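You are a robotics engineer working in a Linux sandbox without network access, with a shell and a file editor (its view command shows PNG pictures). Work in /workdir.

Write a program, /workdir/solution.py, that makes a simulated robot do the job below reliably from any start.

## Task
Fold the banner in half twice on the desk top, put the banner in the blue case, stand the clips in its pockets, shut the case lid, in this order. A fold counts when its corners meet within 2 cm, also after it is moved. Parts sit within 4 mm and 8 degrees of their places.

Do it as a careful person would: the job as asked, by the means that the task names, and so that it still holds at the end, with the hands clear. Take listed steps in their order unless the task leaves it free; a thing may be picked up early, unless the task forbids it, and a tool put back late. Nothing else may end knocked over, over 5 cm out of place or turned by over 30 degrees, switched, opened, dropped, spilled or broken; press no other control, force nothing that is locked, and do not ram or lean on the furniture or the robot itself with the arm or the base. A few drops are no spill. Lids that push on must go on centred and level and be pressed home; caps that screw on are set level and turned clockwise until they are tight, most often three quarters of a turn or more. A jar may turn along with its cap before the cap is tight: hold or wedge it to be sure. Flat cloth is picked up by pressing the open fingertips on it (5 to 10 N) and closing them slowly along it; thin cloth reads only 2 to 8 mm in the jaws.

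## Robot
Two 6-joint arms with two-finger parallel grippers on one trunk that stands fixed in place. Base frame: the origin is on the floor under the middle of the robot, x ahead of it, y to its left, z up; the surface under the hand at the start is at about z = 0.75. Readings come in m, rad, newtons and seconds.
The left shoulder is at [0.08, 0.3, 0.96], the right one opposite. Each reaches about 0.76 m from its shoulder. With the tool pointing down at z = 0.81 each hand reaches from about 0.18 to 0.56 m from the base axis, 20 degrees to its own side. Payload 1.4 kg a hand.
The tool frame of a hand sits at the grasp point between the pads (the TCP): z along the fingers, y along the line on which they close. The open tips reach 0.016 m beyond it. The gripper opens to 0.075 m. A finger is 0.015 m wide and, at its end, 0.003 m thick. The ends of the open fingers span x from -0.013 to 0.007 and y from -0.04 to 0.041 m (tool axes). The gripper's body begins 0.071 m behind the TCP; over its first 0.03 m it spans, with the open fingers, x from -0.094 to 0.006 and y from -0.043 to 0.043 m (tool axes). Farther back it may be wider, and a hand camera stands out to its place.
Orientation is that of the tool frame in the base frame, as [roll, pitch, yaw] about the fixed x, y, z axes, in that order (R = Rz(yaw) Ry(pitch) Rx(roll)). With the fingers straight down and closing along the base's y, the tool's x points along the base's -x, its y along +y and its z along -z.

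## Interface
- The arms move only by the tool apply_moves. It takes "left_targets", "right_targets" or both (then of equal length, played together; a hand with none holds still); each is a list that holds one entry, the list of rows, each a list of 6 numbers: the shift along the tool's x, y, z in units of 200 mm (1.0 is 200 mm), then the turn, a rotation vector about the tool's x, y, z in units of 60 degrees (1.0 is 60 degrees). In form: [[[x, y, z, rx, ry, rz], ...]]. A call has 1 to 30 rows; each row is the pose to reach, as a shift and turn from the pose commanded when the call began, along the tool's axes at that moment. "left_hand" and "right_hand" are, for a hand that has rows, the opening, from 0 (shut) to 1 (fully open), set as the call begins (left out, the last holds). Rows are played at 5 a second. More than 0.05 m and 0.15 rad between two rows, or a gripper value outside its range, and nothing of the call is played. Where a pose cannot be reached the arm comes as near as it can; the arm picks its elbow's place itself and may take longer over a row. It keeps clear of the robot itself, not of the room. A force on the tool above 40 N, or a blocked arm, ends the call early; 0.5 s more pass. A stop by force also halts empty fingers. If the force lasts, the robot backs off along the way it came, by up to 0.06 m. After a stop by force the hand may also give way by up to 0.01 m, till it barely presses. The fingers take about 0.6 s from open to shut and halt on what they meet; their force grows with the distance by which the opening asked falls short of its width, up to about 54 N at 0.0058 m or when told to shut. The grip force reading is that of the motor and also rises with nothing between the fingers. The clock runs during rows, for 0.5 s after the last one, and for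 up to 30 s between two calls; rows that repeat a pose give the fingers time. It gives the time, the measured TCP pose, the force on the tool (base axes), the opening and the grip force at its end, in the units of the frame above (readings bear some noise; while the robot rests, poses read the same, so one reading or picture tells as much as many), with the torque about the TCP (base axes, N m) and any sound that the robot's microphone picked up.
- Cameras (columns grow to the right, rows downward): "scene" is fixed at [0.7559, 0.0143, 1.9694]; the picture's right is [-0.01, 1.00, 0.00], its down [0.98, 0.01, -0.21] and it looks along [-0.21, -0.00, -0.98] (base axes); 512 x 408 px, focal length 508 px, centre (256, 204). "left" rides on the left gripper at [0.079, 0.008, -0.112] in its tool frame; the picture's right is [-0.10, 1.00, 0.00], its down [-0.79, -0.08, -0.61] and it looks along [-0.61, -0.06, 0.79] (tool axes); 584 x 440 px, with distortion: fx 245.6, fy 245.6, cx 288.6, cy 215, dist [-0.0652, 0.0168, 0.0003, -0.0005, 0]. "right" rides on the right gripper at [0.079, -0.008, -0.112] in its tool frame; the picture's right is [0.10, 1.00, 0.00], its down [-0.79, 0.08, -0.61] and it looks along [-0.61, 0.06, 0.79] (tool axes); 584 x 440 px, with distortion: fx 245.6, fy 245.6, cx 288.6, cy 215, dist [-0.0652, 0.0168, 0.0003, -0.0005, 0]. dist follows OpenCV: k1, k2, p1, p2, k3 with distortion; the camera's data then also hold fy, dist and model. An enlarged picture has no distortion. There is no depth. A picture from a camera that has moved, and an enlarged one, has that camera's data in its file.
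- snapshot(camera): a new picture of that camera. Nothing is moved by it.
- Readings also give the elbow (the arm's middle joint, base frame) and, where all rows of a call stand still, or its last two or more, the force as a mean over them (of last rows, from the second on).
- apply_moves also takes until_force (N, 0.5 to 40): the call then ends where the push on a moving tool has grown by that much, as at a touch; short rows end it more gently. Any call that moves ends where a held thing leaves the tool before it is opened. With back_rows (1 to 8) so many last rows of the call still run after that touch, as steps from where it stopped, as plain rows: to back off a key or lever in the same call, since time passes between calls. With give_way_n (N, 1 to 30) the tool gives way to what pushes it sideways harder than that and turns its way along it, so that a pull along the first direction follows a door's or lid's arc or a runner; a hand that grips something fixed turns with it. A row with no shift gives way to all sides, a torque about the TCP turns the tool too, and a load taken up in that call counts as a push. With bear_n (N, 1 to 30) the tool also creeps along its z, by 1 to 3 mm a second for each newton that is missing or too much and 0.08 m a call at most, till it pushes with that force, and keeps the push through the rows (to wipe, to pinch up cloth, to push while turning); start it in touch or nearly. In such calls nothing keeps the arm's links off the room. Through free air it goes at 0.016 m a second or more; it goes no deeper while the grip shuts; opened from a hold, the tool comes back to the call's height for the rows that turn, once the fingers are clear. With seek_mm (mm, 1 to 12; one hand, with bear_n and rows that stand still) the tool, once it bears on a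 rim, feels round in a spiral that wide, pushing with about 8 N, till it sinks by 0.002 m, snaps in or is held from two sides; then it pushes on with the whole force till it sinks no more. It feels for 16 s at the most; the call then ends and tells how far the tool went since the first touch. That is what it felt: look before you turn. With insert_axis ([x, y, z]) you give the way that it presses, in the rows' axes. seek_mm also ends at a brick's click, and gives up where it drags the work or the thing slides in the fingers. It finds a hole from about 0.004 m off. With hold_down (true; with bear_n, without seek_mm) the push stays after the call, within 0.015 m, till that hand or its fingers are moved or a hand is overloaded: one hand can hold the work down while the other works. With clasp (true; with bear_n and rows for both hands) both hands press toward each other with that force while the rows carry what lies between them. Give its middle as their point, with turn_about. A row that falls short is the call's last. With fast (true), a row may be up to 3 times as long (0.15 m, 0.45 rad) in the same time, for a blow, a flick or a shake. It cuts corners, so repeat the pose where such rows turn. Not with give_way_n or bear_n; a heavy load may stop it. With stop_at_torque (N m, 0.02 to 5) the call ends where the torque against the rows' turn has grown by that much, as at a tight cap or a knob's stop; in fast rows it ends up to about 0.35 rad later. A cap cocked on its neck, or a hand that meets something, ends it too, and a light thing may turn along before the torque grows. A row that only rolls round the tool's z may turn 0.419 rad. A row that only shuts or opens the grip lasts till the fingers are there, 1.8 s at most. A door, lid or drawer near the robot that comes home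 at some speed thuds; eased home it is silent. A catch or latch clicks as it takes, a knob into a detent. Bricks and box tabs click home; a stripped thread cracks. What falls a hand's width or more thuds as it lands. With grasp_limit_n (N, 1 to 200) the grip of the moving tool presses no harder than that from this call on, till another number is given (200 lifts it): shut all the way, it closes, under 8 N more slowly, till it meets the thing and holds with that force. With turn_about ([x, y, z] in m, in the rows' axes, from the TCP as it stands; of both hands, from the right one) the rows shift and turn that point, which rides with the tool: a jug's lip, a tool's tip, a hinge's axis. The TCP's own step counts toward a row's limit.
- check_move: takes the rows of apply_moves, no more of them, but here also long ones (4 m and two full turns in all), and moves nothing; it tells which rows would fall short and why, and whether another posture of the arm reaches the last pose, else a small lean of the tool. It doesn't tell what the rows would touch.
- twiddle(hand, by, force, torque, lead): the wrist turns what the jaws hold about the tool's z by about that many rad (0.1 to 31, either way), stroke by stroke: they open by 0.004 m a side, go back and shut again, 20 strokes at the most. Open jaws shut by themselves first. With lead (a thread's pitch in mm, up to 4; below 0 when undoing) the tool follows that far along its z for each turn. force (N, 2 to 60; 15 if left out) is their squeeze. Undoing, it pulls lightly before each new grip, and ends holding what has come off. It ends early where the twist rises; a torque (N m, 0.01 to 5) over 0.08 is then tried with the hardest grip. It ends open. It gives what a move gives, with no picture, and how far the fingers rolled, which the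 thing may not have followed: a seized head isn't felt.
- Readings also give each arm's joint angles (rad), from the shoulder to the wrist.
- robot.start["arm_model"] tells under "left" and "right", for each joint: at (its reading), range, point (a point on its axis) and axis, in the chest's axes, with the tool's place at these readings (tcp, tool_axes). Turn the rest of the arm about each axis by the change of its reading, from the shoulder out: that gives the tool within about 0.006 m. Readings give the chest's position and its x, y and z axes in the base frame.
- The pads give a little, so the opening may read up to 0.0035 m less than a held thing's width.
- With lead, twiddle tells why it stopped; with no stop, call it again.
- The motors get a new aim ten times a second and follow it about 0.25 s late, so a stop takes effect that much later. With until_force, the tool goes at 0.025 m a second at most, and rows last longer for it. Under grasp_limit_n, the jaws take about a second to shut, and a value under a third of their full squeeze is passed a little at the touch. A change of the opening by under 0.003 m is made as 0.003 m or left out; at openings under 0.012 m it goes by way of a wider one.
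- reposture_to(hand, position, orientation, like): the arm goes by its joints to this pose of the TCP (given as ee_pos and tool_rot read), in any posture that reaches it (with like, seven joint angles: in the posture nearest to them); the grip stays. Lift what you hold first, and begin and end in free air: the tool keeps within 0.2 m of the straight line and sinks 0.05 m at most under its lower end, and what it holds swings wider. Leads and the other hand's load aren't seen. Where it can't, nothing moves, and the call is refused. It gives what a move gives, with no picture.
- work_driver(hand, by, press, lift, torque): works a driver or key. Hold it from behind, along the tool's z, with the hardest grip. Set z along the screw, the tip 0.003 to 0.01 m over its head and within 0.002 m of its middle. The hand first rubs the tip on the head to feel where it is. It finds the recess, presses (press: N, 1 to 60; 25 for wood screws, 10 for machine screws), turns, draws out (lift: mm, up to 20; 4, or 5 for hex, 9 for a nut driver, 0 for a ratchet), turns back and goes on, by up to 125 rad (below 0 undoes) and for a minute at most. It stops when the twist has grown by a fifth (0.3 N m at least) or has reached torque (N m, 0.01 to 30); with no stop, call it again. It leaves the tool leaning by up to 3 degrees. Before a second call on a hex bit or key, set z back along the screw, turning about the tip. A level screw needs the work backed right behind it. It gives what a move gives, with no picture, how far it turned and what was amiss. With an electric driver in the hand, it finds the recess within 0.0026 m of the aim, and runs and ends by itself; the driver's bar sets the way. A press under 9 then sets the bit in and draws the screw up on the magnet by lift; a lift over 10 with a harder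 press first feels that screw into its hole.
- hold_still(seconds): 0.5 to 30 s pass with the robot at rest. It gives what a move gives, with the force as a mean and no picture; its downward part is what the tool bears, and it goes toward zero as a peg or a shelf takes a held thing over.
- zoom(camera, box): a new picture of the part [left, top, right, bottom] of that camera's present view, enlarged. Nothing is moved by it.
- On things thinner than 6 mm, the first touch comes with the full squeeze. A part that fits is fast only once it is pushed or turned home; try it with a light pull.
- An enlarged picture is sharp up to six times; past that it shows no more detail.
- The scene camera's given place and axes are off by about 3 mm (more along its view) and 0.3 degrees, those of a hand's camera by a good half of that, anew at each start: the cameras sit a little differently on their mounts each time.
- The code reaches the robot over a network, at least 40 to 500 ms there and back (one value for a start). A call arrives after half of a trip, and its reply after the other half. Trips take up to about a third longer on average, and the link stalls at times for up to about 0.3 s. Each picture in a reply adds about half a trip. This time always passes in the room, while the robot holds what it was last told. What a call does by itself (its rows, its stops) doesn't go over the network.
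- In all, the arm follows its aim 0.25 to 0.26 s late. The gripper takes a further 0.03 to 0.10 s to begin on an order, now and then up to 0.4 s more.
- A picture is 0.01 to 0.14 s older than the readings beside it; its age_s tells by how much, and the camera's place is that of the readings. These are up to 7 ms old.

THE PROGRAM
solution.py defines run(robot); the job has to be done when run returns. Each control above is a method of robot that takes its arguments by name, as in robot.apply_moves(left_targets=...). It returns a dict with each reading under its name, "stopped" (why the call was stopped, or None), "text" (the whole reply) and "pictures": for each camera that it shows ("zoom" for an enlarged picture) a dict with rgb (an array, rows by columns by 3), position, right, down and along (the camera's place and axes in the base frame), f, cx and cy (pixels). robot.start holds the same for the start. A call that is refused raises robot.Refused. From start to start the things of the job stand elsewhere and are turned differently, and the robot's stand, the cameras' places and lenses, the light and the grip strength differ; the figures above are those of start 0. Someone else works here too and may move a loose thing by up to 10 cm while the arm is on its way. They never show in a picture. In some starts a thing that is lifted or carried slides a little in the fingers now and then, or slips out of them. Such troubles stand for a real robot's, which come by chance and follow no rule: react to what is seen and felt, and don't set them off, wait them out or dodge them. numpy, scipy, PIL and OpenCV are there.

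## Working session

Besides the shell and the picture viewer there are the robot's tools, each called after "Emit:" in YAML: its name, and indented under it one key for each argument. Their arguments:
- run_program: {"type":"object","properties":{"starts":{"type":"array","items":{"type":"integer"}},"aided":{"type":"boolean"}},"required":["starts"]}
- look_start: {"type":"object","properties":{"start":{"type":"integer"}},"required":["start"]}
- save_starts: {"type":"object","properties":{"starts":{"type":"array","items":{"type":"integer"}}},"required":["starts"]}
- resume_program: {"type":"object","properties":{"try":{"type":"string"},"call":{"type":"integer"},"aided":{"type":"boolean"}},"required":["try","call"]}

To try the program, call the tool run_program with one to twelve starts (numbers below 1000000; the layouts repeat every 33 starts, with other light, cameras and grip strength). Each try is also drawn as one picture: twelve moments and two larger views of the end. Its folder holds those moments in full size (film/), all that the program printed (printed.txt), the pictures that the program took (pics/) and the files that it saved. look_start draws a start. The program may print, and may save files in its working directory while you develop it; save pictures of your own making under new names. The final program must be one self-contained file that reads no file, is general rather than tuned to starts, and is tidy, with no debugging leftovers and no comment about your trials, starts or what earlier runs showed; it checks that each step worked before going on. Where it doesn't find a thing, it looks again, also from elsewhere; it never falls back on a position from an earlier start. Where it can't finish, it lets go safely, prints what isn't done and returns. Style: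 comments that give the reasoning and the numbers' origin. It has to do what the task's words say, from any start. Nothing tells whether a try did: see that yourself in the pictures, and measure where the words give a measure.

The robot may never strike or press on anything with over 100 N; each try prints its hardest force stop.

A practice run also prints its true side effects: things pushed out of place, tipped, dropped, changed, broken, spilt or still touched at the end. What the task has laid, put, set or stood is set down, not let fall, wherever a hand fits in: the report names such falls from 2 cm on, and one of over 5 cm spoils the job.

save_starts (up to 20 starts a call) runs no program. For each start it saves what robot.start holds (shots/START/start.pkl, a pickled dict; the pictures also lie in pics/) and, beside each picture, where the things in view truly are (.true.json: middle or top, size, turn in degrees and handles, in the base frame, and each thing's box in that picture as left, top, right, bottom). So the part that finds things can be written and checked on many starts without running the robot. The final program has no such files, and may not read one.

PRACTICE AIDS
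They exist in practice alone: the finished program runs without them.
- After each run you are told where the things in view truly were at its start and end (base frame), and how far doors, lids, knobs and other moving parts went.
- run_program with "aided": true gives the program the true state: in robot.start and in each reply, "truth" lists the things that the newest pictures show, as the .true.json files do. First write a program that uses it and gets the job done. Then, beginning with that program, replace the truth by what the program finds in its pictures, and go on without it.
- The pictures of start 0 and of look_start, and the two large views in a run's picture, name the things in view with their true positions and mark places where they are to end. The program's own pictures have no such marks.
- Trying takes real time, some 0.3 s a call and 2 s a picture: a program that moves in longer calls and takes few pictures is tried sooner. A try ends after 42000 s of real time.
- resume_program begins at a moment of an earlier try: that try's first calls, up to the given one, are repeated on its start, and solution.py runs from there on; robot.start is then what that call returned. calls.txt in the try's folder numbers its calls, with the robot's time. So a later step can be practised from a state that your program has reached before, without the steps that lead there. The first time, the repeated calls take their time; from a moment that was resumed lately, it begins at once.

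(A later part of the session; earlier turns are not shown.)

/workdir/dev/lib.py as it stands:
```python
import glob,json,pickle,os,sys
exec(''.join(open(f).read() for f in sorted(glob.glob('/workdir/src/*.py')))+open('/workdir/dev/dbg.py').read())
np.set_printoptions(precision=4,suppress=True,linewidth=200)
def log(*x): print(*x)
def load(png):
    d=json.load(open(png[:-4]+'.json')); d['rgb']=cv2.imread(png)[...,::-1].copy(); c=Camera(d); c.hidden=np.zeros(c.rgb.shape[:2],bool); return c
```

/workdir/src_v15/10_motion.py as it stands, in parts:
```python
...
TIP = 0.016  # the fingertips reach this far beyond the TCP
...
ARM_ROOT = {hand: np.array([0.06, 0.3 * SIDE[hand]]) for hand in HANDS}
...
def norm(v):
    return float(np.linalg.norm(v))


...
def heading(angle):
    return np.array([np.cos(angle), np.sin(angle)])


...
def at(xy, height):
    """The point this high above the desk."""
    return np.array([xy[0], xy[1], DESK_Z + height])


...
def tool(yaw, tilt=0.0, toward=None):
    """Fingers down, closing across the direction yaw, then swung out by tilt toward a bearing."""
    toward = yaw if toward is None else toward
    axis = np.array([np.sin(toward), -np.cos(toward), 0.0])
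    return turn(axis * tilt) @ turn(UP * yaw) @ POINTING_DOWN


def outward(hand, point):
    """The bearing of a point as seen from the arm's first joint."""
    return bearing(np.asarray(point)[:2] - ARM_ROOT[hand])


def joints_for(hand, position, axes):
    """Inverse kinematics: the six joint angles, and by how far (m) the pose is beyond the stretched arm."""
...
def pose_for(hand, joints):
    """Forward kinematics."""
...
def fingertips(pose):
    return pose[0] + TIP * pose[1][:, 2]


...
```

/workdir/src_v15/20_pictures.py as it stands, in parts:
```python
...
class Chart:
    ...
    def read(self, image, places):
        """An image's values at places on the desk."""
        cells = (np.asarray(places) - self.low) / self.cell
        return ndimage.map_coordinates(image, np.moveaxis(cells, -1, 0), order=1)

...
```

```bash
cd /workdir; sed -n 1,135p src/10_motion.py
```

```text
import re
from contextlib import suppress
from copy import copy
from functools import lru_cache
from itertools import chain, islice, product

import numpy as np
import cv2
from scipy import ndimage
from scipy.optimize import least_squares
from scipy.spatial.transform import Rotation

# ---------------------------------------------------------------------------------------------
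# Geometry of the arms
# ---------------------------------------------------------------------------------------------

HANDS = ("left", "right")
SIDE = {"left": 1.0, "right": -1.0}
OTHER = {"left": "right", "right": "left"}
DESK_Z = 0.75
TIP = 0.016  # the fingertips reach this far beyond the TCP
FULL_GAP = 0.075
ROW_TIME, LONGEST_ROW = 0.2, 0.125
UP = np.array([0.0, 0.0, 1.0])
POINTING_DOWN = np.diag([-1.0, 1.0, -1.0])

# Link sizes and joint ranges, read off robot.start["arm_model"].
ARM_ROOT = {hand: np.array([0.06, 0.3 * SIDE[hand]]) for hand in HANDS}
SHOULDER_OUT, SHOULDER_Z = 0.02, 0.96
UPPER_ARM, FOREARM, WRIST_LINK, ELBOW_ZERO = 0.264, 0.2523, 0.074, 0.240
WRIST_TO_TCP = np.array([0.0437, 0.0, 0.1664])
JOINT_LOW = np.array([-2.58, -1.536, 0.30, -1.536, -1.536, -2.059])
JOINT_HIGH = np.array([2.58, 2.059, 3.054, 1.536, 1.536, 2.059])
# Where there is a choice the elbow is kept bent: stretched, its friction can read as a force of 40 N on the tool.
ELBOW_BENT = 0.58
MOST_TWIST = 1.92  # of the hand's yaw from the arm's own direction: the last joint's range, less a margin
# The joints' zero errors turn the hand everywhere, but were measured to shift it by under 2 mm at this place.
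HOME = {hand: (np.array([0.397, 0.3 * SIDE[hand], 0.883]), POINTING_DOWN) for hand in HANDS}
# Friction stops each joint short of its command; this is four fifths of that angle, so as not to overshoot.
JOINT_DRAG = np.radians([0.25, 1.0, 0.8, 0.6, 0.35, 0.6])
# Spheres (x, y, z, radius in the tool's axes) round wrist, gripper, fingers and camera, sized from pictures.
HAND_SPHERES = np.array([[-0.044, 0, -0.166, 0.045], [-0.044, 0, -0.115, 0.052], [-0.04, 0.035, -0.07, 0.035],
                         [-0.04, -0.035, -0.07, 0.035], [-0.02, 0.035, -0.03, 0.022], [-0.02, -0.035, -0.03, 0.022],
                         [-0.003, 0.025, 0.004, 0.012], [-0.003, -0.025, 0.004, 0.012], [0.035, 0, -0.125, 0.022],
                         [0.079, 0, -0.112, 0.025]])
# The robot refuses poses that it reckons too near to itself; these margins cover how its reckoning differs from the spheres.
ARM_ROOM, TRUNK_ROOM = 0.02, 0.015
# Reasons for a stop that a sticking joint can also set off.
FALSE_ALARMS = ("arm was blocked", "fell short")
LOST = "left the tool"  # cloth that only shifts between the fingers is reported so too; whether it is lost shows in the end


class Trouble(Exception):
    """A step failed in a way that the program cannot mend."""


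def unit(v):
    return np.asarray(v, float) / (np.linalg.norm(v) + 1e-12)


def norm(v):
    return float(np.linalg.norm(v))


def wrap(angle, period=2 * np.pi):
    return (angle + period / 2) % period - period / 2


def bearing(v):
    return float(np.arctan2(v[1], v[0]))


def heading(angle):
    return np.array([np.cos(angle), np.sin(angle)])


def across(v):
    """The plane vector v turned a quarter turn to the left."""
    return np.array([-v[1], v[0]])


def at(xy, height):
    """The point this high above the desk."""
    return np.array([xy[0], xy[1], DESK_Z + height])


def turn(rotvec):
    return cv2.Rodrigues(np.asarray(rotvec, float))[0]


def yawed(yaw):
    return turn(UP * yaw)


def turn_between(a, b):
    """Rotation vector, in base axes, that takes orientation a to b."""
    return Rotation.from_matrix(b @ a.T).as_rotvec()


def tool(yaw, tilt=0.0, toward=None):
    """Fingers down, closing across the direction yaw, then swung out by tilt toward a bearing."""
    toward = yaw if toward is None else toward
    axis = np.array([np.sin(toward), -np.cos(toward), 0.0])
    return turn(axis * tilt) @ turn(UP * yaw) @ POINTING_DOWN


def outward(hand, point):
    """The bearing of a point as seen from the arm's first joint."""
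    return bearing(np.asarray(point)[:2] - ARM_ROOT[hand])


def joints_for(hand, position, axes):
    """Inverse kinematics: the six joint angles, and by how far (m) the pose is beyond the stretched arm."""
    wrist = position - axes @ WRIST_TO_TCP
    swing = outward(hand, wrist)
    local = turn(-UP * swing) @ axes
    sideways = np.arcsin(np.clip(local[1, 2], -1, 1))
    pitch = np.arctan2(local[0, 2], local[2, 2]) % (2 * np.pi)
    roll = bearing(((turn([0, pitch, 0]) @ turn([-sideways, 0, 0])).T @ local)[:, 0])
    out = norm(wrist[:2] - ARM_ROOT[hand]) - SHOULDER_OUT - WRIST_LINK * np.sin(pitch)
    up = wrist[2] - SHOULDER_Z - WRIST_LINK * np.cos(pitch)
    span = np.hypot(out, up)
    bend = np.arccos(np.clip((span**2 - UPPER_ARM**2 - FOREARM**2) / (2 * UPPER_ARM * FOREARM), -1, 1))
    shoulder = np.arctan2(out, up) - np.arctan2(FOREARM * np.sin(bend), UPPER_ARM + FOREARM * np.cos(bend))
    elbow = bend + ELBOW_ZERO
    joints = np.array([swing, shoulder, elbow, wrap(pitch - shoulder - elbow), sideways, roll])
    return joints, max(0.0, span - UPPER_ARM - FOREARM)


def pose_for(hand, joints):
    """Forward kinematics."""
    swing, shoulder, elbow, wrist, sideways, roll = joints
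    slopes = np.array([shoulder, shoulder + elbow - ELBOW_ZERO, shoulder + elbow + wrist])
    links = np.array([UPPER_ARM, FOREARM, WRIST_LINK])
    centre = np.append(ARM_ROOT[hand] + heading(swing) * (SHOULDER_OUT + links @ np.sin(slopes)),
```

```bash
cd /workdir; sed -n 235,412p src/10_motion.py
```

```text
    return poses[int(np.argmax(rooms))]


def fingertips(pose):
    return pose[0] + TIP * pose[1][:, 2]


def fingertips_at(hand, point, axes):
    """The pose with the fingertips at a point, its axes turned and swung outward no more than the joints require."""
    out = outward(hand, point)
    twist = wrap(yaw_of(axes) - out)
    axes = yawed(np.clip(twist, -MOST_TWIST, MOST_TWIST) - twist) @ axes
    best, most = None, -np.inf
    for tilt in np.arange(0, 1.6, 0.04):
        leaning = turn(np.append(-across(heading(out)), 0) * tilt) @ axes
        pose = point - TIP * leaning[:, 2], leaning
        room = joint_room(hand, *pose)
        if room > 0.11:
            return pose
        if room > most + 0.01:
            best, most = pose, room
    return best


def both_at(places, axes):
    """Poses for both hands' fingertips at these places, leaning apart as far as the arms need room."""
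    pivot = np.append(across(unit((places["left"] - places["right"])[:2])), 0)
    best, most = None, -np.inf
    for lean in np.arange(0, 0.71, 0.1):
        poses = {hand: fingertips_at(hand, places[hand], turn(pivot * lean * SIDE[hand]) @ axes[hand]) for hand in HANDS}
        room = between_arms(poses)
        if room > ARM_ROOM:
            return poses
        if room > most:
            best, most = poses, room
    return best


class Arms:
    """Moves the hands to true poses in the base frame, making up for the joints' zero errors and friction."""

    def __init__(self, robot):
        self.robot = robot
        self.state = robot.start
        self.zero_error = {hand: np.zeros(6) for hand in HANDS}
        self.shift = {hand: np.zeros(3) for hand in HANDS}
        self.sent, self.aim, self.lead = {}, {}, {}
        self.clicks, self.adrift = 0, set()
        for hand in HANDS:
            self.take_reading_as_aim(hand)

    def reading(self, hand):
        axes = Rotation.from_euler("xyz", self.state[hand + "_tool_rot"]).as_matrix()
        return np.array(self.state[hand + "_ee_pos"]), axes

    def joints(self, hand):
        return joints_for(hand, *self.reading(hand))[0] + self.zero_error[hand]

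    def joints_at(self, hand, pose):
        return joints_for(hand, pose[0] - self.shift[hand], pose[1])[0]

    def pose(self, hand, joints=None):
        point, axes = pose_for(hand, self.joints(hand) if joints is None else joints)
        return point + self.shift[hand], axes

    def gap(self, hand):
        return self.state[hand + "_finger_gap"]

    def set_zero_error(self, hand, zero_error):
        aim = self.joints_at(hand, self.aim[hand]) + zero_error - self.zero_error[hand]
        self.zero_error[hand] = zero_error
        self.shift[hand] = HOME[hand][0] - pose_for(hand, joints_for(hand, *HOME[hand])[0] + zero_error)[0]
        self.aim[hand] = self.pose(hand, aim)

    def take_reading_as_aim(self, hand):
        self.sent[hand], self.aim[hand], self.lead[hand] = self.reading(hand), self.pose(hand), np.zeros(6)

    def regain(self, hand):
        """Rows count from the commanded pose, which is only roughly known after a stop: this sets it anew, in free air."""
        if hand in self.adrift:
            point, axes = self.sent[hand]
            with suppress(self.robot.Refused):
                self.state = self.robot.reposture_to(hand=hand, position=point.tolist(), like=list(self.state[hand + "_joint angles"]),
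                                                     orientation=Rotation.from_matrix(axes).as_euler("xyz").tolist())
                self.adrift.remove(hand)

    def _commands(self, hand, poses):
        """The poses to ask for: each joint's command leads by its drag in the direction in which it moves."""
        commands, before = [], self.joints_at(hand, self.aim[hand])
        for pose in poses:
            joints, lead = self.joints_at(hand, pose), self.lead[hand]
            self.lead[hand] = np.clip(lead + 3 * (joints - before), np.minimum(lead, -JOINT_DRAG), np.maximum(lead, JOINT_DRAG))
            commands.append(pose_for(hand, np.clip(joints + self.lead[hand] - self.zero_error[hand], JOINT_LOW, JOINT_HIGH)))
            before = joints
        return commands

    def _play(self, rows, gaps=None, **options):
        """One call of apply_moves. Returns why it ended early, if it did."""
        commands = {hand: self._commands(hand, poses) for hand, poses in rows.items()}
        for hand, poses in commands.items():
            origin, axes = self.sent[hand]
            options[hand + "_targets"] = [[
                (axes.T @ (p - origin) / 0.2).tolist() + (axes.T @ turn_between(axes, r) / (np.pi / 3)).tolist()
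                for p, r in poses]]
            if max(map(stride, [self.sent[hand]] + poses, poses)) > 0.049:
                options["fast"] = True
        for hand, gap in (gaps or {}).items():
            options[hand + "_hand"] = float(np.clip(gap / FULL_GAP, 0, 1))
        try:
            self.state = self.robot.apply_moves(**options)
        except self.robot.Refused as refusal:
            log('REFUSED', refusal)
            return f"refused: {refusal}"
        self.clicks += "click" in self.state["text"]
        stopped = self.state["stopped"]
        short = re.search(r"out of reach.*?row (\d+)", self.state["text"])
        if short and not stopped:
            stopped = f"fell short in row {short[1]}"
        for hand in HANDS if stopped else ():
            # A stop also makes an idle hand's present place its command.
            self.take_reading_as_aim(hand)
            self.adrift.add(hand)
        for hand in () if stopped else rows:
            self.sent[hand], self.aim[hand] = commands[hand][-1], rows[hand][-1]
        return stopped

    def follow(self, paths, speed=0.2, gaps=None, wait=0, **options):
        """Move the hands in step through their waypoints; speed is in m/s, or a list with one for each leg."""
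        legs = len(next(iter(paths.values())))
        rows = {hand: [] for hand in paths}
        for leg, pace in enumerate(np.broadcast_to(speed, legs)):
            ends = {hand: (path[leg - 1] if leg else self.aim[hand], path[leg]) for hand, path in paths.items()}
            count = max(1, int(np.ceil(max(stride(*pair) for pair in ends.values()) / (ROW_TIME * pace))))
            shares = np.arange(1, count + 1) / count
            if leg == legs - 1 and pace > 0.15:
                shares = np.insert(shares, -1, 1 - 0.25 / count)  # a gentle stop, as the wrist trails
            for hand, pair in ends.items():
                rows[hand] += [within_reach(hand, blend(*pair, share)) for share in shares]
        return self.play(rows, gaps, wait, **options)

    def play(self, rows, gaps=None, wait=0, despite=FALSE_ALARMS, **options):
        """Any number of rows; a hand that has fewer waits for the other. A stop for a reason in despite is passed over once."""
        count = max(map(len, rows.values())) + wait
        steps = {hand: [self.aim[hand]] for hand in rows}
        for index in range(count):
            ends = {hand: (steps[hand][-1], poses[min(index, len(poses) - 1)]) for hand, poses in rows.items()}
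            parts = 1 + int(max(stride(*pair) for pair in ends.values()) / LONGEST_ROW)
            for hand, pair in ends.items():
                steps[hand] += [blend(*pair, part / parts) for part in range(1, parts + 1)]
        for first in range(1, len(next(iter(steps.values()))), 30):
            stopped = self._play({hand: poses[first:first + 30] for hand, poses in steps.items()}, gaps, **options)
            row = re.search(r"in row (\d+)", stopped or "")
            if row and any(reason in stopped for reason in despite):
                rest = {hand: poses[min(first + int(row[1]), len(poses)) - 1:] for hand, poses in steps.items()}
                return self.play(rest, gaps, despite=(), **options)
            if stopped:
                return stopped
        return None

    def go(self, hand, *waypoints, gap=None, **options):
        return self.follow({hand: list(waypoints)}, gaps=None if gap is None else {hand: gap}, **options)

    def grip(self, gaps, **options):
        return self.play({hand: [self.aim[hand]] for hand in gaps}, gaps, **options)

    def settle(self, hands, tolerance=0.001, tries=4):
        """Nudge the joints' commands till the hands, which must be free of contact, rest at their aims."""
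        for _ in range(tries):
            off = [hand for hand in hands if stride(self.pose(hand), self.aim[hand]) > tolerance]
            if not off:
                return
            for hand in off:
                miss = self.joints_at(hand, self.aim[hand]) - self.joints(hand)
                way = np.sign(miss)
                # A joint sticks till its command is a whole drag ahead; what it already has of that counts.
                lead = way * np.maximum(way * (self.lead[hand] + miss), 0.8 * JOINT_DRAG)
                self.lead[hand] = np.where(np.abs(miss) > 0.001, lead, self.lead[hand])
            self.play({hand: [self.aim[hand]] for hand in off})
```

```bash
cd /workdir; cat > dev/slide.py <<'E'
exec(open('/workdir/dev/lib.py').read())
import glob,re
D=[]
for f in glob.glob('/workdir/runs/05[01]_start*/log.txt')+glob.glob('/workdir/runs/048_start*/log.txt'):
    for l in open(f):
        m=re.search(r'\] (pleat|pinch) (.) \[(-?\d+),(-?\d+)\].*yaw (-?\d+) tilt (-?[\d.]+).*press (-?\d+),(-?\d+),(-?\d+) shut (-?\d+),(-?\d+),(-?\d+)',l)
        if m and (m[1]=='pleat' or 'askew 9' in l and 'ang 180' in l or 'askew 8' in l and 'ang 180' in l):
            D.append((f.split('/')[-2][-2:],m[2],*map(float,m.groups()[2:])))
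print(len(D))
def jac(h,pose):
    q=joints_for(h,*pose)[0]; p=fingertips(pose_for(h,q))
    return np.array([(fingertips(pose_for(h,q+1e-4*np.eye(6)[k]))-p)/1e-4 for k in range(6)]).T
rows=[]
for s,h,x,y,yaw,t,a,b,z,a2,b2,z2 in D:
    H={'l':'left','r':'right'}[h]; R=tool(np.radians(yaw),t); J=jac(H,(at([x/1e3,y/1e3],0)-TIP*R[:,2],R))
    rows.append((J,np.radians(yaw)))
    if abs(t)>.2 or abs(b)>4: print(s,h,x,y,yaw,t,'press',a,b,z,'shut',a2,b2,z2,'Jz',(J[2]*1e3).round(),'Jacross',(heading(np.radians(yaw))@J[:2]*1e3).round())
E
python3 dev/slide.py | sed 's/\.0 / /g' | awk 'NR%2==1' | head -50
```

```text
357
81 r 472 29 91 0.3 press -2 -1 3 shut -1 7 2 Jz [   0. -507. -266.  -21.   10.    0.] Jacross [ 418. -125. -189. -155.  148.    0.]
90 r 434 97 100 0.5 press 5 4 5 shut 3 9 5 Jz [   0. -524. -288.  -47.   40.    0.] Jacross [ 437. -112. -175. -135.  147.    0.]
90 r 348 112 83 0.3 press -2 0 5 shut -21 -19 5 Jz [   0. -483. -263.  -30.    6.    0.] Jacross [ 236. -184. -313. -227.   87.    0.]
90 r 336 169 88 0.5 press 4 10 7 shut -0 16 6 Jz [   0. -524. -302.  -73.   23.    0.] Jacross [ 259. -180. -303. -212.   85.    0.]
90 r 354 116 96 0.3 press -2 -0 4 shut 0 -7 4 Jz [   0. -489. -263.  -26.    8.    0.] Jacross [ 336. -156. -256. -192.  122.    0.]
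90 r 352 105 92 0.1 press 5 7 4 shut 4 13 4 Jz [   0. -479. -233.   14.  -15.    0.] Jacross [ 306. -170. -248. -210.  109.    0.]
79 r 441 48 91 0.3 press -1 -1 3 shut -4 -5 3 Jz [   0. -496. -263.  -22.    9.    0.] Jacross [ 387. -136. -217. -168.  140.    0.]
88 r 510 -32 92 0.3 press -1 -1 3 shut -2 -2 3 Jz [   0. -504. -262.  -16.   11.    0.] Jacross [ 459.  -97. -147. -121.  164.    0.]
93 l 363 182 2 0 press -0 -5 1 shut 1 -2 1 Jz [   0. -305. -149.   41.  -15.    0.] Jacross [ 128. -197. -396. -240.   64.    0.]
62 l 505 19 0 0.3 press 1 1 2 shut -1 12 2 Jz [   0. -506. -271.  -29.    6.    0.] Jacross [ 281. -176. -277. -217.   99.    0.]
46 r 463 46 91 0.5 press 4 6 5 shut 4 14 4 Jz [   0. -510. -284.  -51.   38.    0.] Jacross [ 409. -121. -201. -145.  141.    0.]
46 r 462 34 90 0.3 press -2 -2 3 shut -3 -10 3 Jz [   0. -503. -265.  -22.    9.    0.] Jacross [ 402. -131. -204. -162.  143.    0.]
46 r 445 137 -0 0.3 press 15 -16 10 shut -10 -1 4 Jz [   0. -537. -274.  -22.   -9.    0.] Jacross [-417. -138. -154. -169. -140.    0.]
53 r 464 4 93 0.3 press 0 0 4 shut 6 4 4 Jz [   0. -485. -257.  -19.   10.    0.] Jacross [ 419. -114. -186. -141.  155.    0.]
50 l 502 -37 -1 0.3 press -2 -2 3 shut -4 -14 3 Jz [   0. -536. -279.  -27.    7.    0.] Jacross [ 329. -168. -218. -207.  110.    0.]
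44 r 393 -254 -0 0.3 press -1 -2 5 shut 3 7 5 Jz [   0. -316. -200.  -34.   -2.    0.] Jacross [ -46. -208. -443. -255.  -25.    0.]
57 r 431 115 93 0.5 press -1 -4 5 shut -7 -13 5 Jz [   0. -535. -298.  -58.   35.    0.] Jacross [ 392. -139. -216. -166.  128.    0.]
57 r 412 118 88 0.5 press 3 10 6 shut 4 17 5 Jz [   0. -525. -298.  -65.   30.    0.] Jacross [ 337. -157. -258. -187.  111.    0.]
48 r 361 140 85 0.3 press -7 -13 4 shut -9 -18 5 Jz [   0. -513. -274.  -30.    6.    0.] Jacross [ 261. -182. -279. -224.   90.    0.]
48 r 470 24 89 0.3 press -1 0 3 shut -1 -9 3 Jz [   0. -502. -265.  -21.    9.    0.] Jacross [ 404. -130. -202. -161.  144.    0.]
```

```bash
cd /workdir; cat >> dev/slide.py <<'E'
print('----')
out=[]
for (s,h,x,y,yaw,t,a,b,z,a2,b2,z2),(J,yw) in zip(D,rows):
    H={'l':'left','r':'right'}[h]; o=heading(outward(H,[x/1e3,y/1e3])); k=o@heading(yw)
    if abs(k)<.5: continue
    c=np.array([1/80,1/80,1/80,1/10,1/10,1/10]); C=J@np.diag(c)@J.T
    out.append((C[2,2]*1e3,(C[:2,2]@o)/C[2,2],abs(b/k),abs(b2/k),t,norm(np.array([x,y])/1e3-ARM_ROOT[H])))
out=np.array(out)
for lo,hi in zip(np.arange(-.2,1,.1),np.arange(-.1,1.1,.1)):
    m=out[(out[:,1]>=lo)&(out[:,1]<hi)]
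    if len(m): print(f'ratio {lo:.1f} n {len(m)} Czz {m[:,0].mean():.1f} press {m[:,2].mean():.1f} shut {m[:,3].mean():.1f} sd {m[:,3].std():.1f} tilt {m[:,4].mean():.2f} reach {m[:,5].mean():.2f}')
E
python3 dev/slide.py | sed -n '/----/,$p'
```

```text
----
ratio 0.2 n 24 Czz 3.1 press 0.9 shut 0.8 sd 0.6 tilt 0.00 reach 0.46
ratio 0.3 n 31 Czz 2.3 press 1.4 shut 1.3 sd 1.5 tilt 0.00 reach 0.39
ratio 0.4 n 81 Czz 2.6 press 1.4 shut 1.6 sd 2.0 tilt 0.00 reach 0.42
ratio 0.5 n 36 Czz 2.5 press 1.4 shut 3.3 sd 2.3 tilt 0.03 reach 0.40
ratio 0.6 n 8 Czz 3.8 press 5.9 shut 8.6 sd 6.0 tilt 0.22 reach 0.50
ratio 0.7 n 16 Czz 4.6 press 6.1 shut 15.3 sd 5.5 tilt 0.39 reach 0.54
ratio 0.8 n 10 Czz 4.9 press 8.1 shut 17.7 sd 3.5 tilt 0.46 reach 0.54
ratio 0.9 n 1 Czz 3.3 press 1.1 shut 9.1 sd 0.0 tilt 0.30 reach 0.46
```

```bash
cd /workdir; grep -h "lid press\|blocked" runs/048_start62/log.txt runs/051_start*/log.txt | cut -c1-160 | head -20; cat src/80_lid.py | sed -n 1,106p; dev/p.sh 051 70 765 805 200
```

```text
[1072.7|7215] lid press 0 [-1,4,10] [-1.1, 0.4, 8.2] 0
[1073.8|7221] lid press 8 [-1,4,8] [-0.3, 0.8, 9.9] 0
[1074.8|7226] lid press 16 [-1,4,7] [-0.1, 0.9, 13.6] 0
[1075.8|7234] lid press 24 [0,3,0] [-1.1, 0.7, 16.3] 1
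[516.6|4268] STOP row 10 (left hand): the arm was blocked ([0.1625, 0.4795, 1.0003], [-2.8, -3.5, -2.9], [-1.0, -0.04, 0.0, 1.79, 1.44, 1.59, -0.19], 10, [1.63,
[519.8|4286] STOP row 1 (left hand): the arm was blocked ([0.1644, 0.4825, 0.9968], [-3.2, -3.0, -2.4], [-1.0, 0.04, 0.0, 1.75, 1.48, 1.58, -0.19], 1, [-0.04, 0
[728.6|5240] STOP row 10 (left hand): the arm was blocked ([0.6228, 0.4523, 0.77], [1.1, 0.3, -1.8], [-0.3, 1.47, 0.0, 0.26, 1.05, 1.33, -0.47], 10, [-1.61, -1.
[726.8|5191] STOP row 1 (right hand): the arm was blocked ([0.3597, 0.1157, 0.7703], [0.7, 0.5, 2.2], [0.98, 1.45, 0.0, 0.27, 1.36, 1.52, -0.65], 1, [0.0, 0.0, 
# ---------------------------------------------------------------------------------------------
# The lid
# ---------------------------------------------------------------------------------------------

TAB_GRIP = 0.273  # from the hinge; the fingertips, 12 mm past this, then miss the lid's edge as the tab swings round
MOST_PRESS = 36  # newtons, just under the arm's own force stop


class LidHand(Crew):
    """Takes the tab by its sides, so that it can pivot between the pads, and eases the lid down."""

    def on_tab(self, angle, shift, back=0.0):
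        """The right hand's pose with the ends of its pads on the tab, drawn back along the fingers by so much."""
        tab = Case(*self.case.place, self.case.yaw, angle).on_lid(TAB_GRIP) + shift
        for tilt in np.arange(0.7 * min(angle, 1.0), 1.5, 0.02):
            axes = tool(self.case.yaw, tilt)
            point = tab - axes @ [-0.003, 0, 0.004]
            if joint_room("right", point, axes) > 0.12:
                break
        return point - back * axes[:, 2], axes

    def tab_in(self, camera, angle):
        """The shift from its expected place at which a picture shows the tab's end, with the lid at this angle; or None."""
        case, near = Case(*self.case.place, self.case.yaw, angle), np.zeros(camera.rgb.shape[:2], np.uint8)
        corners = product((LID_LENGTH - 0.015, TAB_END + 0.03), (-2 * TAB_HALF, 2 * TAB_HALF))
        fill_hull(near, camera.pixels([case.on_lid(*corner) for corner in corners]))
        red, blue, _ = tints(camera.rgb)
        # Red over blue measures under 0.4 on the desk and, as it shines, 0.7 to 1.7 on the tab, which fills a sixth of this patch.
        near = (near > 0) & ~camera.hidden
        least = max(0.5, 0.7 * np.percentile(np.append((red - blue)[near], 0), 92))
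        orange = cv2.morphologyEx((near & (red - blue > least)).astype(np.uint8), cv2.MORPH_OPEN, disc(1))
        if orange.sum() < 50:
            return None
        hinge = case.on_lid(0)
        radial, sideways, normal = (case.on_lid(*step) - hinge for step in np.eye(3))
        rays = camera.rays(np.argwhere(orange)[:, ::-1])
        points = camera.position - hinge + rays * ((hinge - camera.position) @ normal / (rays @ normal))[:, None]
        sides, end = np.percentile(points @ sideways, [1, 99]), np.percentile(points @ radial, 98)
        log('tab', mm(sides), mm(end))
        return sides.mean() * sideways + (end - TAB_END) * radial if abs(np.ptp(sides) - 2 * TAB_HALF) < 0.012 else None

    def take_tab(self):
        """The open fingers leave 7 mm on each side of the tab, so the hand comes to rest and looks twice on its way in.

        Returns the tab's shift if the fingers have it, else None.
        """
        arms, lid, shift = self.arms, self.case.lid, np.zeros(3)
        self.travel({"right": self.on_tab(lid, shift, 0.07)}, {"right": FULL_GAP}, wait=3)
        for back in (0.035, 0.03):
            shift = self.tab_in(self.eyes.from_hand("right"), lid)
            if shift is None:
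                return None
            arms.go("right", self.on_tab(lid, shift, back), speed=0.08, wait=1)
            arms.settle(["right"], 0.0015, 3)
        stopped = arms.go("right", self.on_tab(lid, shift), speed=0.05, wait=1)
        dbg_lid(self, 'at tab', shift)
        if not stopped and norm(arms.pose("right")[0] - arms.aim["right"][0]) < 0.009:
            arms.grip({"right": 0.0}, grasp_limit_n=25)
        return shift if TAB_HALF < arms.gap("right") < 2 * TAB_HALF + 0.006 else None

    def lower(self):
        arms, shift = self.arms, self.take_tab()
        if shift is not None:
            path = [self.on_tab(share * self.case.lid + 0.04, share * shift) for share in np.linspace(1, 0, 19)[1:]]
            arms.go("right", *path, speed=[0.13] * 16 + [0.08] * 2)
            dbg_lid(self, 'down', shift)
        arms.grip({"right": FULL_GAP})
        point, axes = arms.aim["right"]
        arms.go("right", within_reach("right", (point - 0.05 * axes[:, 2], axes)), speed=0.12)

    def press(self, shift):
        """Press the lid home, within the case's outline so that the case doesn't tip. Returns whether it is home."""
        arms, clicks = self.arms, self.arms.clicks
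        spot, axes = self.case.point([0.015 - CASE_HALF, 0, HINGE[2] + 0.002 + TIP]) + shift, tool(self.case.yaw)
        self.travel({"right": (spot + UP * 0.04, axes)}, {"right": 0.0}, wait=2)
        for depth in np.arange(0, 0.1, 0.008):
            stopped = arms.go("right", (spot - UP * depth, axes), speed=0.03)
            log('lid press', mm(depth), mm(arms.pose("right")[0] - spot), arms.state['right_force'], arms.clicks)
            if stopped or arms.clicks > clicks or arms.state["right_force"][2] > MOST_PRESS - 5:
                break
        # Resting on its catch, the lid's edge stands 12 mm higher than when it is home.
        home = arms.clicks > clicks or arms.pose("right")[0][2] < spot[2] + 0.003
        arms.go("right", (spot + UP * 0.05, axes), speed=0.1)
        return home

    def lid_down(self):
        """The tab's shift if the lid is down, which it shows by lying before the case; else None."""
        self.park()
        shift = self.tab_in(self.eyes.scene(self.case.point(box_corners([-0.2, -0.15, 0], [0.15, 0.15, 0.05]))), 0.0)
        # With the lid up, the clips show next to that place.
        return shift if shift is not None and norm(shift) < 0.02 else None

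    def shut_lid(self):
        for _ in range(5):
            clicks, shift = self.arms.clicks, self.lid_down()
            if shift is None:
                guesses = [Case(*self.case.place, self.case.yaw, np.radians(angle)) for angle in (85, 95, 105)]
                if not self.eyes.check_case(*guesses):
                    self.locate_case()
                self.lower()
                shift = self.lid_down()
            if shift is not None:
                self.case.lid = 0.0
                if (self.arms.clicks > clicks or self.press(shift)) and self.lid_down() is not None:
                    return
        raise Trouble("the lid would not shut")
[766.2]   case from hand [0,2,-3] [-0.3 -0.7  0. ] 0.87
[766.2]     true [0,1,0] -90.0 0 ([0.485, -0.465], -90.0) F [1.5, 0.3, -2.3]
[766.2]   seated -0.09 [0.4 0.4] 1 0.72
[768.6]   seated 0.09 [-1.4 -1.3] 4 0.66
[768.6]   seated 0.03 [-1.3 -1. ] 4 0.65
[768.6]   seated -0.03 [-1.  -1.5] 1 0.53
[768.6]   seated -0.09 [0.2 0.1] 0 0.64
[768.6] clips at case [0.09, 0.03, -0.03, -0.09] []
[768.6] tab [-48,47] 246
[772.7] tab [-26,30] 275
[777.4] tab [-26,32] 276
[783.0] lid at tab shift [-1,3,-4] err [-1,0,4] gap 0.075 [-9.9, 2.6, -5.4] [('case lid', 105.0, [0.651, -0.465, 0.924]), ('blue case', None, [0.485, -0.465, 0.772])]
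[784.9] STOP row 22 (right hand): the held thing left the tool
[791.0] lid down shift [-1,3,-4] err [0,0,0] gap 0.0222 [-0.3, 0.0, -0.4] [('case lid', 2.6, [0.483, -0.465, 0.803]), ('blue case', None, [0.485, -0.465, 0.772])]
[797.3] tab [-30,28] 274
[799.9] TIME UP
```

```bash
cd /workdir; tail -n 14 runs/051_start70/calls.txt | cut -c1-200; grep -h "TEXT" runs/051_start70/log.txt | tail -n 3 | cut -c1-250; dev/p.sh 051 68 779 805 200; dev/p.sh 048 62 1045 1090 200; grep -n "TAB_HALF\|TAB_END" src/27_models.py | head -3; ls runs/051_start70/film | tail -3
```

```text
526 781.3 s apply_moves
527 783.0 s apply_moves
528 783.1 s snapshot
529 784.9 s apply_moves
530 791.0 s apply_moves
531 791.1 s snapshot
532 792.5 s apply_moves
533 793.7 s apply_moves
534 795.6 s apply_moves
535 796.4 s reposture_to
536 797.3 s reposture_to
537 797.4 s zoom
538 799.9 s apply_moves
539 802.0 s apply_moves
[779.9]   seated -0.09 [-0.7 -0.9] -1 0.7
[779.9]   seated -0.03 [-1.1 -1.5] -2 0.69
[779.9]   seated 0.03 [-0.9 -1.3] -2 0.69
[779.9]   seated 0.09 [-0.8  0.3] -2 0.65
[779.9] clips at case [-0.09, -0.03, 0.03, 0.09] []
[783.9] tab [-31,26] 275
[788.1] tab [-31,26] 276
[792.2] lid at tab shift [-1,-2,-4] err [-7,1,3] gap 0.0748 [-10.3, 0.8, -2.3] [('case lid', 105.0, [0.552, -0.265, 0.924]), ('blue case', None, [0.385, -0.265, 0.772])]
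[794.2] TIME UP
[1045.6]   seated 0.09 [-1.3  0.9] 5 0.63
[1045.6]   seated 0.03 [-1.7  0.2] -1 0.57
[1045.6]   seated -0.03 [-1.8  0.3] 0 0.62
[1045.6]   seated -0.09 [-1.4  1.5] -1 0.63
[1045.6] clips at case [0.09, 0.03, -0.03, -0.09] []
[1049.4] tab [-29,28] 276
[1051.9] tab [-25,31] 276
[1055.7] lid at tab shift [-1,3,-4] err [-5,0,5] gap 0.0748 [-13.5, 2.1, -2.8] [('case lid', 105.0, [0.652, -0.465, 0.924]), ('blue case', None, [0.485, -0.465, 0.773])]
[1057.5] STOP row 14 (right hand): the held thing left the tool
[1062.0] lid down shift [-1,3,-4] err [0,0,0] gap 0.0239 [1.5, -0.4, 1.0] [('case lid', 65.6, [0.562, -0.465, 0.918]), ('blue case', None, [0.485, -0.465, 0.772])]
[1068.2] tab [-31,29] 277
[1072.7] lid press 0 [-1,4,10] [-1.1, 0.4, 8.2] 0
[1073.8] lid press 8 [-1,4,8] [-0.3, 0.8, 9.9] 0
[1074.8] lid press 16 [-1,4,7] [-0.1, 0.9, 13.6] 0
[1074.8] TEXT 741 heard: click
[1075.8] lid press 24 [0,3,0] [-1.1, 0.7, 16.3] 1
[1079.1] tab [-29,30] 276
13:TAB_END, TAB_HALF = 0.28, 0.03
63:        beyond = [np.abs(from_hinge + [TAB_END / 2, 0, 0]) - [TAB_END / 2, CASE_HALF, 0.004]]
09_563s.png
10_661s.png
11_802s.png
```

```bash
cd /workdir; grep -h -B1 "STOWED" runs/051_start*/log.txt | grep -v "^--" | sed 's/|[0-9]*\]/]/' | cut -c1-170; python3 dev/f1.py 051 3 500 79:626 93:591 82:436 70:573 68:554 88:562
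```

```text
[554.0] sheet [407,-160] -1.52 w 148 d [213,209,206,209,210] ext [213,151] corners [('1', 90), ('3', 91)] A 0.031
[554.0] STOWED x [-52,101] y [-108,109] rim [107,123]
[573.9] sheet [515,-367] -1.51 w 145 d [208,204,201,200,203] ext [208,151] corners [('2', 89), ('1', 93)] A 0.03
[573.9] STOWED x [-45,108] y [-108,103] rim [96,106]
[626.2] sheet [464,-13] -1.33 w 148 d [191,213,211,210,210] ext [216,149] corners [('8', 93), ('0', 92)] A 0.03
[626.2] STOWED x [-42,125] y [-114,112] rim [125,124]
[436.2] sheet [460,-413] -1.53 w 155 d [209,208,206,207,209] ext [210,155] corners [('2', 89), ('8', 87)] A 0.031
[436.2] STOWED x [-51,109] y [-107,106] rim [92,109]
[562.4] sheet [504,-111] -1.5 w 151 d [208,207,207,208,209] ext [209,153] corners [('2', 89), ('1', 90)] A 0.031
[562.4] STOWED x [-59,99] y [-109,108] rim [106,115]
[591.5] sheet [468,-113] -1.58 w 148 d [215,213,210,211,212] ext [215,151] corners [('2', 89), ('2', 91)] A 0.031
[591.5] STOWED x [-46,107] y [-113,103] rim [106,124]
```

View /workdir/v/a.png

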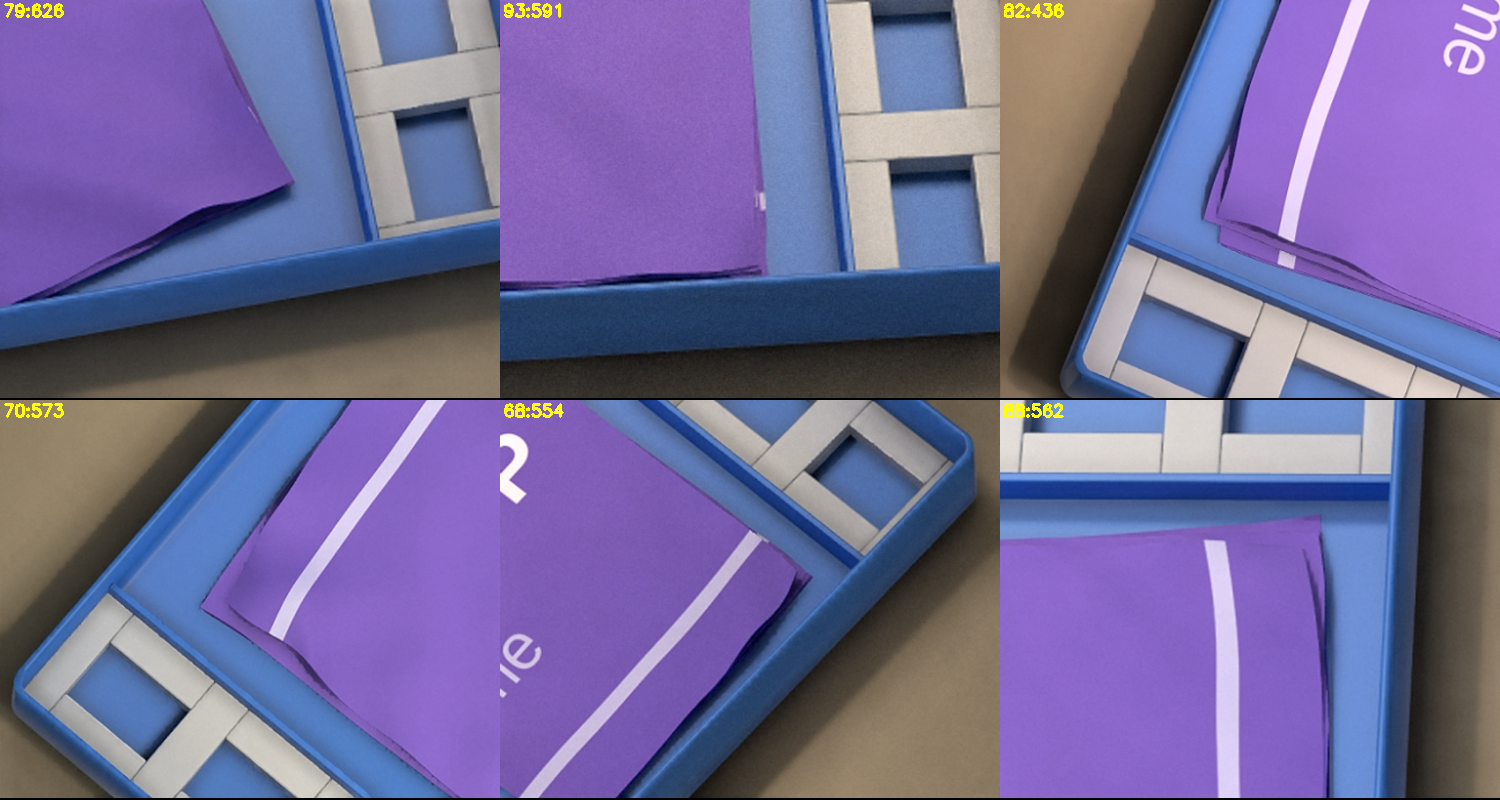

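```bash
cd /workdir; grep -H " FOLD2 [0-9]" runs/04[6-9]_start*/log.txt runs/05*_start*/log.txt | sed 's/runs.//; s/.log.txt:/ /; s/|[0-9]*\]/]/' | cut -c1-130; grep -h -B2 "FOLD3 true" runs/048_start*/log.txt | grep -v "^--\|STOWED" | sed 's/|[0-9]*\]/]/' | cut -c1-150; sed -n 1,49p src/35_clipview.py; cat src/48_crew.py
```

```text
048_start42 [396.8]    FOLD2 148 32 [[9,-65,3],[38,-77,2],[35,-82,1],[14,-73,1]]
048_start42 [900.4]    FOLD2 151 13 [[22,-79,1],[14,-71,1],[13,-79,1],[20,-82,2]]
048_start44 [995.9]    FOLD2 157 38 [[38,-92,4],[20,-74,10],[20,-79,1],[51,-95,2]]
048_start45 [536.8]    FOLD2 152 15 [[31,-77,8],[27,-79,2],[31,-81,2],[42,-82,1]]
048_start45 [979.0]    FOLD2 180 88 [[52,-98,1],[70,-100,1],[19,-76,2],[-4,-52,1]]
048_start46 [831.5]    FOLD2 161 63 [[-13,-11,1],[25,-56,9],[21,-54,1],[-9,-3,1]]
048_start62 [831.1]    FOLD2 151 12 [[13,-72,3],[11,-70,3],[13,-71,2],[22,-75,1]]
051_start68 [530.8]    FOLD2 148 12 [[11,-83,2],[16,-84,9],[22,-80,1],[12,-79,1]]
051_start70 [547.9]    FOLD2 148 12 [[23,-75,1],[13,-74,2],[12,-79,3],[20,-73,4]]
051_start79 [602.5]    FOLD2 150 17 [[4,-39,9],[10,-36,2],[12,-42,2],[19,-37,1]]
051_start81 [568.5]    FOLD2 178 107 [[23,-94,1],[-25,-7,1],[-32,-2,1],[22,-72,14]]
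051_start82 [409.7]    FOLD2 153 12 [[7,-83,2],[13,-82,3],[18,-87,1],[15,-88,2]]
051_start88 [534.5]    FOLD2 150 10 [[6,-66,2],[11,-64,3],[13,-73,1],[9,-67,1]]
051_start93 [564.7]    FOLD2 149 11 [[11,-75,5],[9,-73,2],[10,-75,1],[19,-77,1]]
[420.1] sheet [440,-216] -1.44 w 145 d [211,222,225,229,186] ext [229,159] corners [('4', 101), ('13', 83)] A 0.031
[420.1] FOLD3 true 29 False [[-2,-55,6],[26,-64,6],[19,-71,5],[1,-62,5]]
[922.3] sheet [461,-211] -1.55 w 149 d [206,209,210,214,215] ext [217,153] corners [('2', 92), ('4', 90)] A 0.031
[922.3] FOLD3 true 12 True [[4,-75,5],[-1,-68,6],[2,-74,6],[8,-76,6]]
[1015.2] sheet [389,-175] -1.35 w 147 d [214,219,223,222,207] ext [223,159] corners [('7', 93), ('16', 92)] A 0.032
[1015.2] FOLD3 true 38 False [[23,-76,27],[2,-55,15],[-2,-57,5],[25,-73,7]]
[557.8] sheet [412,-161] -1.51 w 151 d [203,207,212,213,171] ext [214,163] corners [('1', 100), ('7', 87)] A 0.03
[557.8] FOLD3 true 14 False [[7,-69,12],[4,-73,6],[6,-74,5],[18,-75,5]]
[854.7] sheet [460,-5] -1.58 w 134 d [208,215,230,240,212] ext [241,167] corners [('7', 88), ('0', 109)] A 0.031
[854.7] FOLD3 true 71 False [[-9,-71,6],[54,-82,30],[43,-89,27],[-10,-60,6]]
[856.7] sheet [523,-365] -1.57 w 149 d [207,207,206,207,208] ext [208,150] corners [('3', 88), ('3', 89)] A 0.031
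[856.7] FOLD3 true 5 True [[0,-73,8],[0,-71,7],[1,-75,6],[3,-74,5]]
# ---------------------------------------------------------------------------------------------
# Seeing the clips
# ---------------------------------------------------------------------------------------------

CLEAR = 0.75  # a clip that stands free bears out over 0.9 of its outline, a wrong fit under 0.6


class Clip:
    """Where a clip stands on the desk; its yaw is that of its length, and counts up to half a turn."""

    def __init__(self, x, y, yaw, foot=0.0, match=1.0):
        self.place, self.yaw, self.foot = np.array([x, y]), yaw, foot
        self.match = match  # the share of its outline that a picture bore out

    def solid(self):
        return CLIP.placed(at(self.place, self.foot), yawed(self.yaw))

    def corners(self):
        half = np.array([*CLIP_HALF, CLIP_HEIGHT])
        return at(self.place, self.foot) + box_corners(half * [-1, -1, 0], half) @ yawed(self.yaw).T


def place_of(camera, mask):
    """About where a clip stands that shows as this patch."""
    return camera.on_plane(np.argwhere(mask).mean(0)[None, ::-1], CLIP_HEIGHT / 2)[0]


def orange_patches(camera):
    """The orange patches that are as large as one to three clips on the desk would show there, as (place, mask)."""
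    orange = ((orangeness(camera.rgb) > 0.5) & ~camera.hidden).astype(np.uint8)
    count, labels, stats, middles = cv2.connectedComponentsWithStats(cv2.morphologyEx(orange, cv2.MORPH_CLOSE, disc(1)))
    patches = []
    for label in range(1, count):
        place = camera.on_plane(middles[label][None], CLIP_HEIGHT / 2)[0]
        expected = cv2.contourArea(cv2.convexHull(camera.pixels(Clip(*place, 0).corners()).astype(np.float32)))
        if 0.3 * expected < stats[label, cv2.CC_STAT_AREA] < 3.5 * expected:
            patches.append((place, labels == label))
    return patches


def fit_clip(camera, mask, foot=0.0, foot_doubt=0.001):
    """The clip that shows as this patch."""
    def overlap(yaw):
        drawn = np.zeros(mask.shape, np.uint8)
        fill_hull(drawn, camera.pixels(Clip(*place, yaw).corners()))
        return (mask & (drawn > 0)).sum() / (mask | (drawn > 0)).sum()

    def fitted(yaw):
        numbers, _, match = fit_edges(lambda v: (Clip(*v).solid(), camera), [*place, yaw, foot], [0.01, 0.01, 0.3, foot_doubt],
# ---------------------------------------------------------------------------------------------
# Getting about
# ---------------------------------------------------------------------------------------------

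TRAVEL_HEIGHT = 0.14  # of the TCP, clear of the case's walls, the clips and the crumpled banner


def raised(pose, by):
    return pose[0] + UP * by, pose[1]


class Crew:
    """Arms and eyes together: what every step of the job builds on."""

    def __init__(self, arms, eyes):
        self.arms, self.eyes = arms, eyes

    @property
    def case(self):
        return self.eyes.case

    @property
    def edge(self):
        """The desk's near edge, which the case stands a little way behind."""
        return self.eyes.first_case.place[0] - 0.175

    def route(self, hand, goal, height, pace):
        """Rows to a goal: up, round and down, drawn back toward the robot as far as the open lid requires."""
        start = self.arms.aim[hand]

        def aloft(pose, back):
            point = np.append(pose[0][:2], max(pose[0][2], DESK_Z + height))
            if back == 0:
                return within_reach(hand, (point, pose[1]), ELBOW_BENT)
            out = point[:2] - ARM_ROOT[hand]
            point[:2] -= unit(out) * np.clip(norm(out) - 0.28, 0, back)
            return upright(hand, point, yaw_of(pose[1]))

        def leg(a, b, speed, between=blend):
            count = int(np.ceil(stride(a, b) / (ROW_TIME * min(speed, pace)) - 0.01))
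            return [within_reach(hand, between(a, b, step / count)) for step in range(1, count + 1)]

        best, most = None, -np.inf
        enough = min(0.035, *(self.case.clearance(hand, pose, walls=False) - 0.003 for pose in (start, goal)))
        for back in (0, 0.06, 0.12, 0.2, 0.3):
            corners = [start, aloft(start, 0), aloft(start, back), aloft(goal, back), aloft(goal, 0), goal]
            # The arm trails its rows and so cuts corners, which matters most on the way up and down.
            rows = leg(*corners[0:2], 0.22) + leg(*corners[1:3], 0.3)
            rows += leg(*corners[2:4], 0.42, lambda a, b, share: swung(hand, a, b, share))
            rows += leg(*corners[3:5], 0.3) + leg(*corners[4:6], 0.18) + [within_reach(hand, goal)]
            room = min(self.case.clearance(hand, pose, walls=False) for pose in rows)
            if room > most:
                best, most = rows, room
            if room >= enough:
                break
        if most < 0.015: log('TIGHT ROUTE', hand, round(most, 3), round(enough, 3))
        return best

    def travel(self, goals, gaps=None, height=TRAVEL_HEIGHT, wait=0, pace=0.5):
        rows = {hand: self.route(hand, goal, height, pace) for hand, goal in goals.items()}
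        return self.arms.play(self.in_turn(rows) if len(rows) == 2 else rows, gaps, wait)

    def in_turn(self, rows):
        """Both hands' rows, with one hand setting off later if the arms would otherwise meet on the way."""
        def room(rows):
            count = max(map(len, rows.values()))
            return min(between_arms({hand: poses[min(k, len(poses) - 1)] for hand, poses in rows.items()}) for k in range(count))

        orders = [{**rows, hand: [self.arms.aim[hand]] * delay + rows[hand]} for delay in (0, 3, 6, 12, 24) for hand in HANDS]
        return max(orders, key=lambda order: round(min(room(order), ARM_ROOM + 0.01), 2))

    def park(self, hands=HANDS):
        """Draw the hands back; should that be stopped, they go one by one."""
        for group in [hands] + [[hand] for hand in 2 * tuple(hands)]:
            away = {hand: PARKED[hand] for hand in group if stride(self.arms.aim[hand], PARKED[hand]) > 0.01}
            if away:
                self.travel(away)
        for hand in hands:
            if stride(self.arms.aim[hand], PARKED[hand]) > 0.01:
                raise Trouble(f"the {hand} arm is blocked")
            self.arms.regain(hand)

    def other_views(self):
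        """Pictures of the desk from the hands, for what the scene camera doesn't show. They start and end parked."""
        for hand, ys in (("left", (0.55, 0.25)), ("right", (-0.4, -0.1))):
            for y in ys:
                self.arms.go(hand, looking_pose(hand, at([0.25, y], 0.28), at([0.48, y], 0)), speed=0.3, wait=1)
                camera = self.eyes.from_hand(hand)
                self.arms.go(hand, PARKED[hand], speed=0.3)
                yield camera

    def locate_case(self):
        """Find the case: where it was, else anywhere, else with the hands' cameras."""
        eyes = self.eyes
        if self.case and eyes.check_case(self.case):
            return
        if not (eyes.find_case(eyes.scene()) or any(map(eyes.find_case, self.other_views()))):
            raise Trouble("the open case is not to be seen")
```

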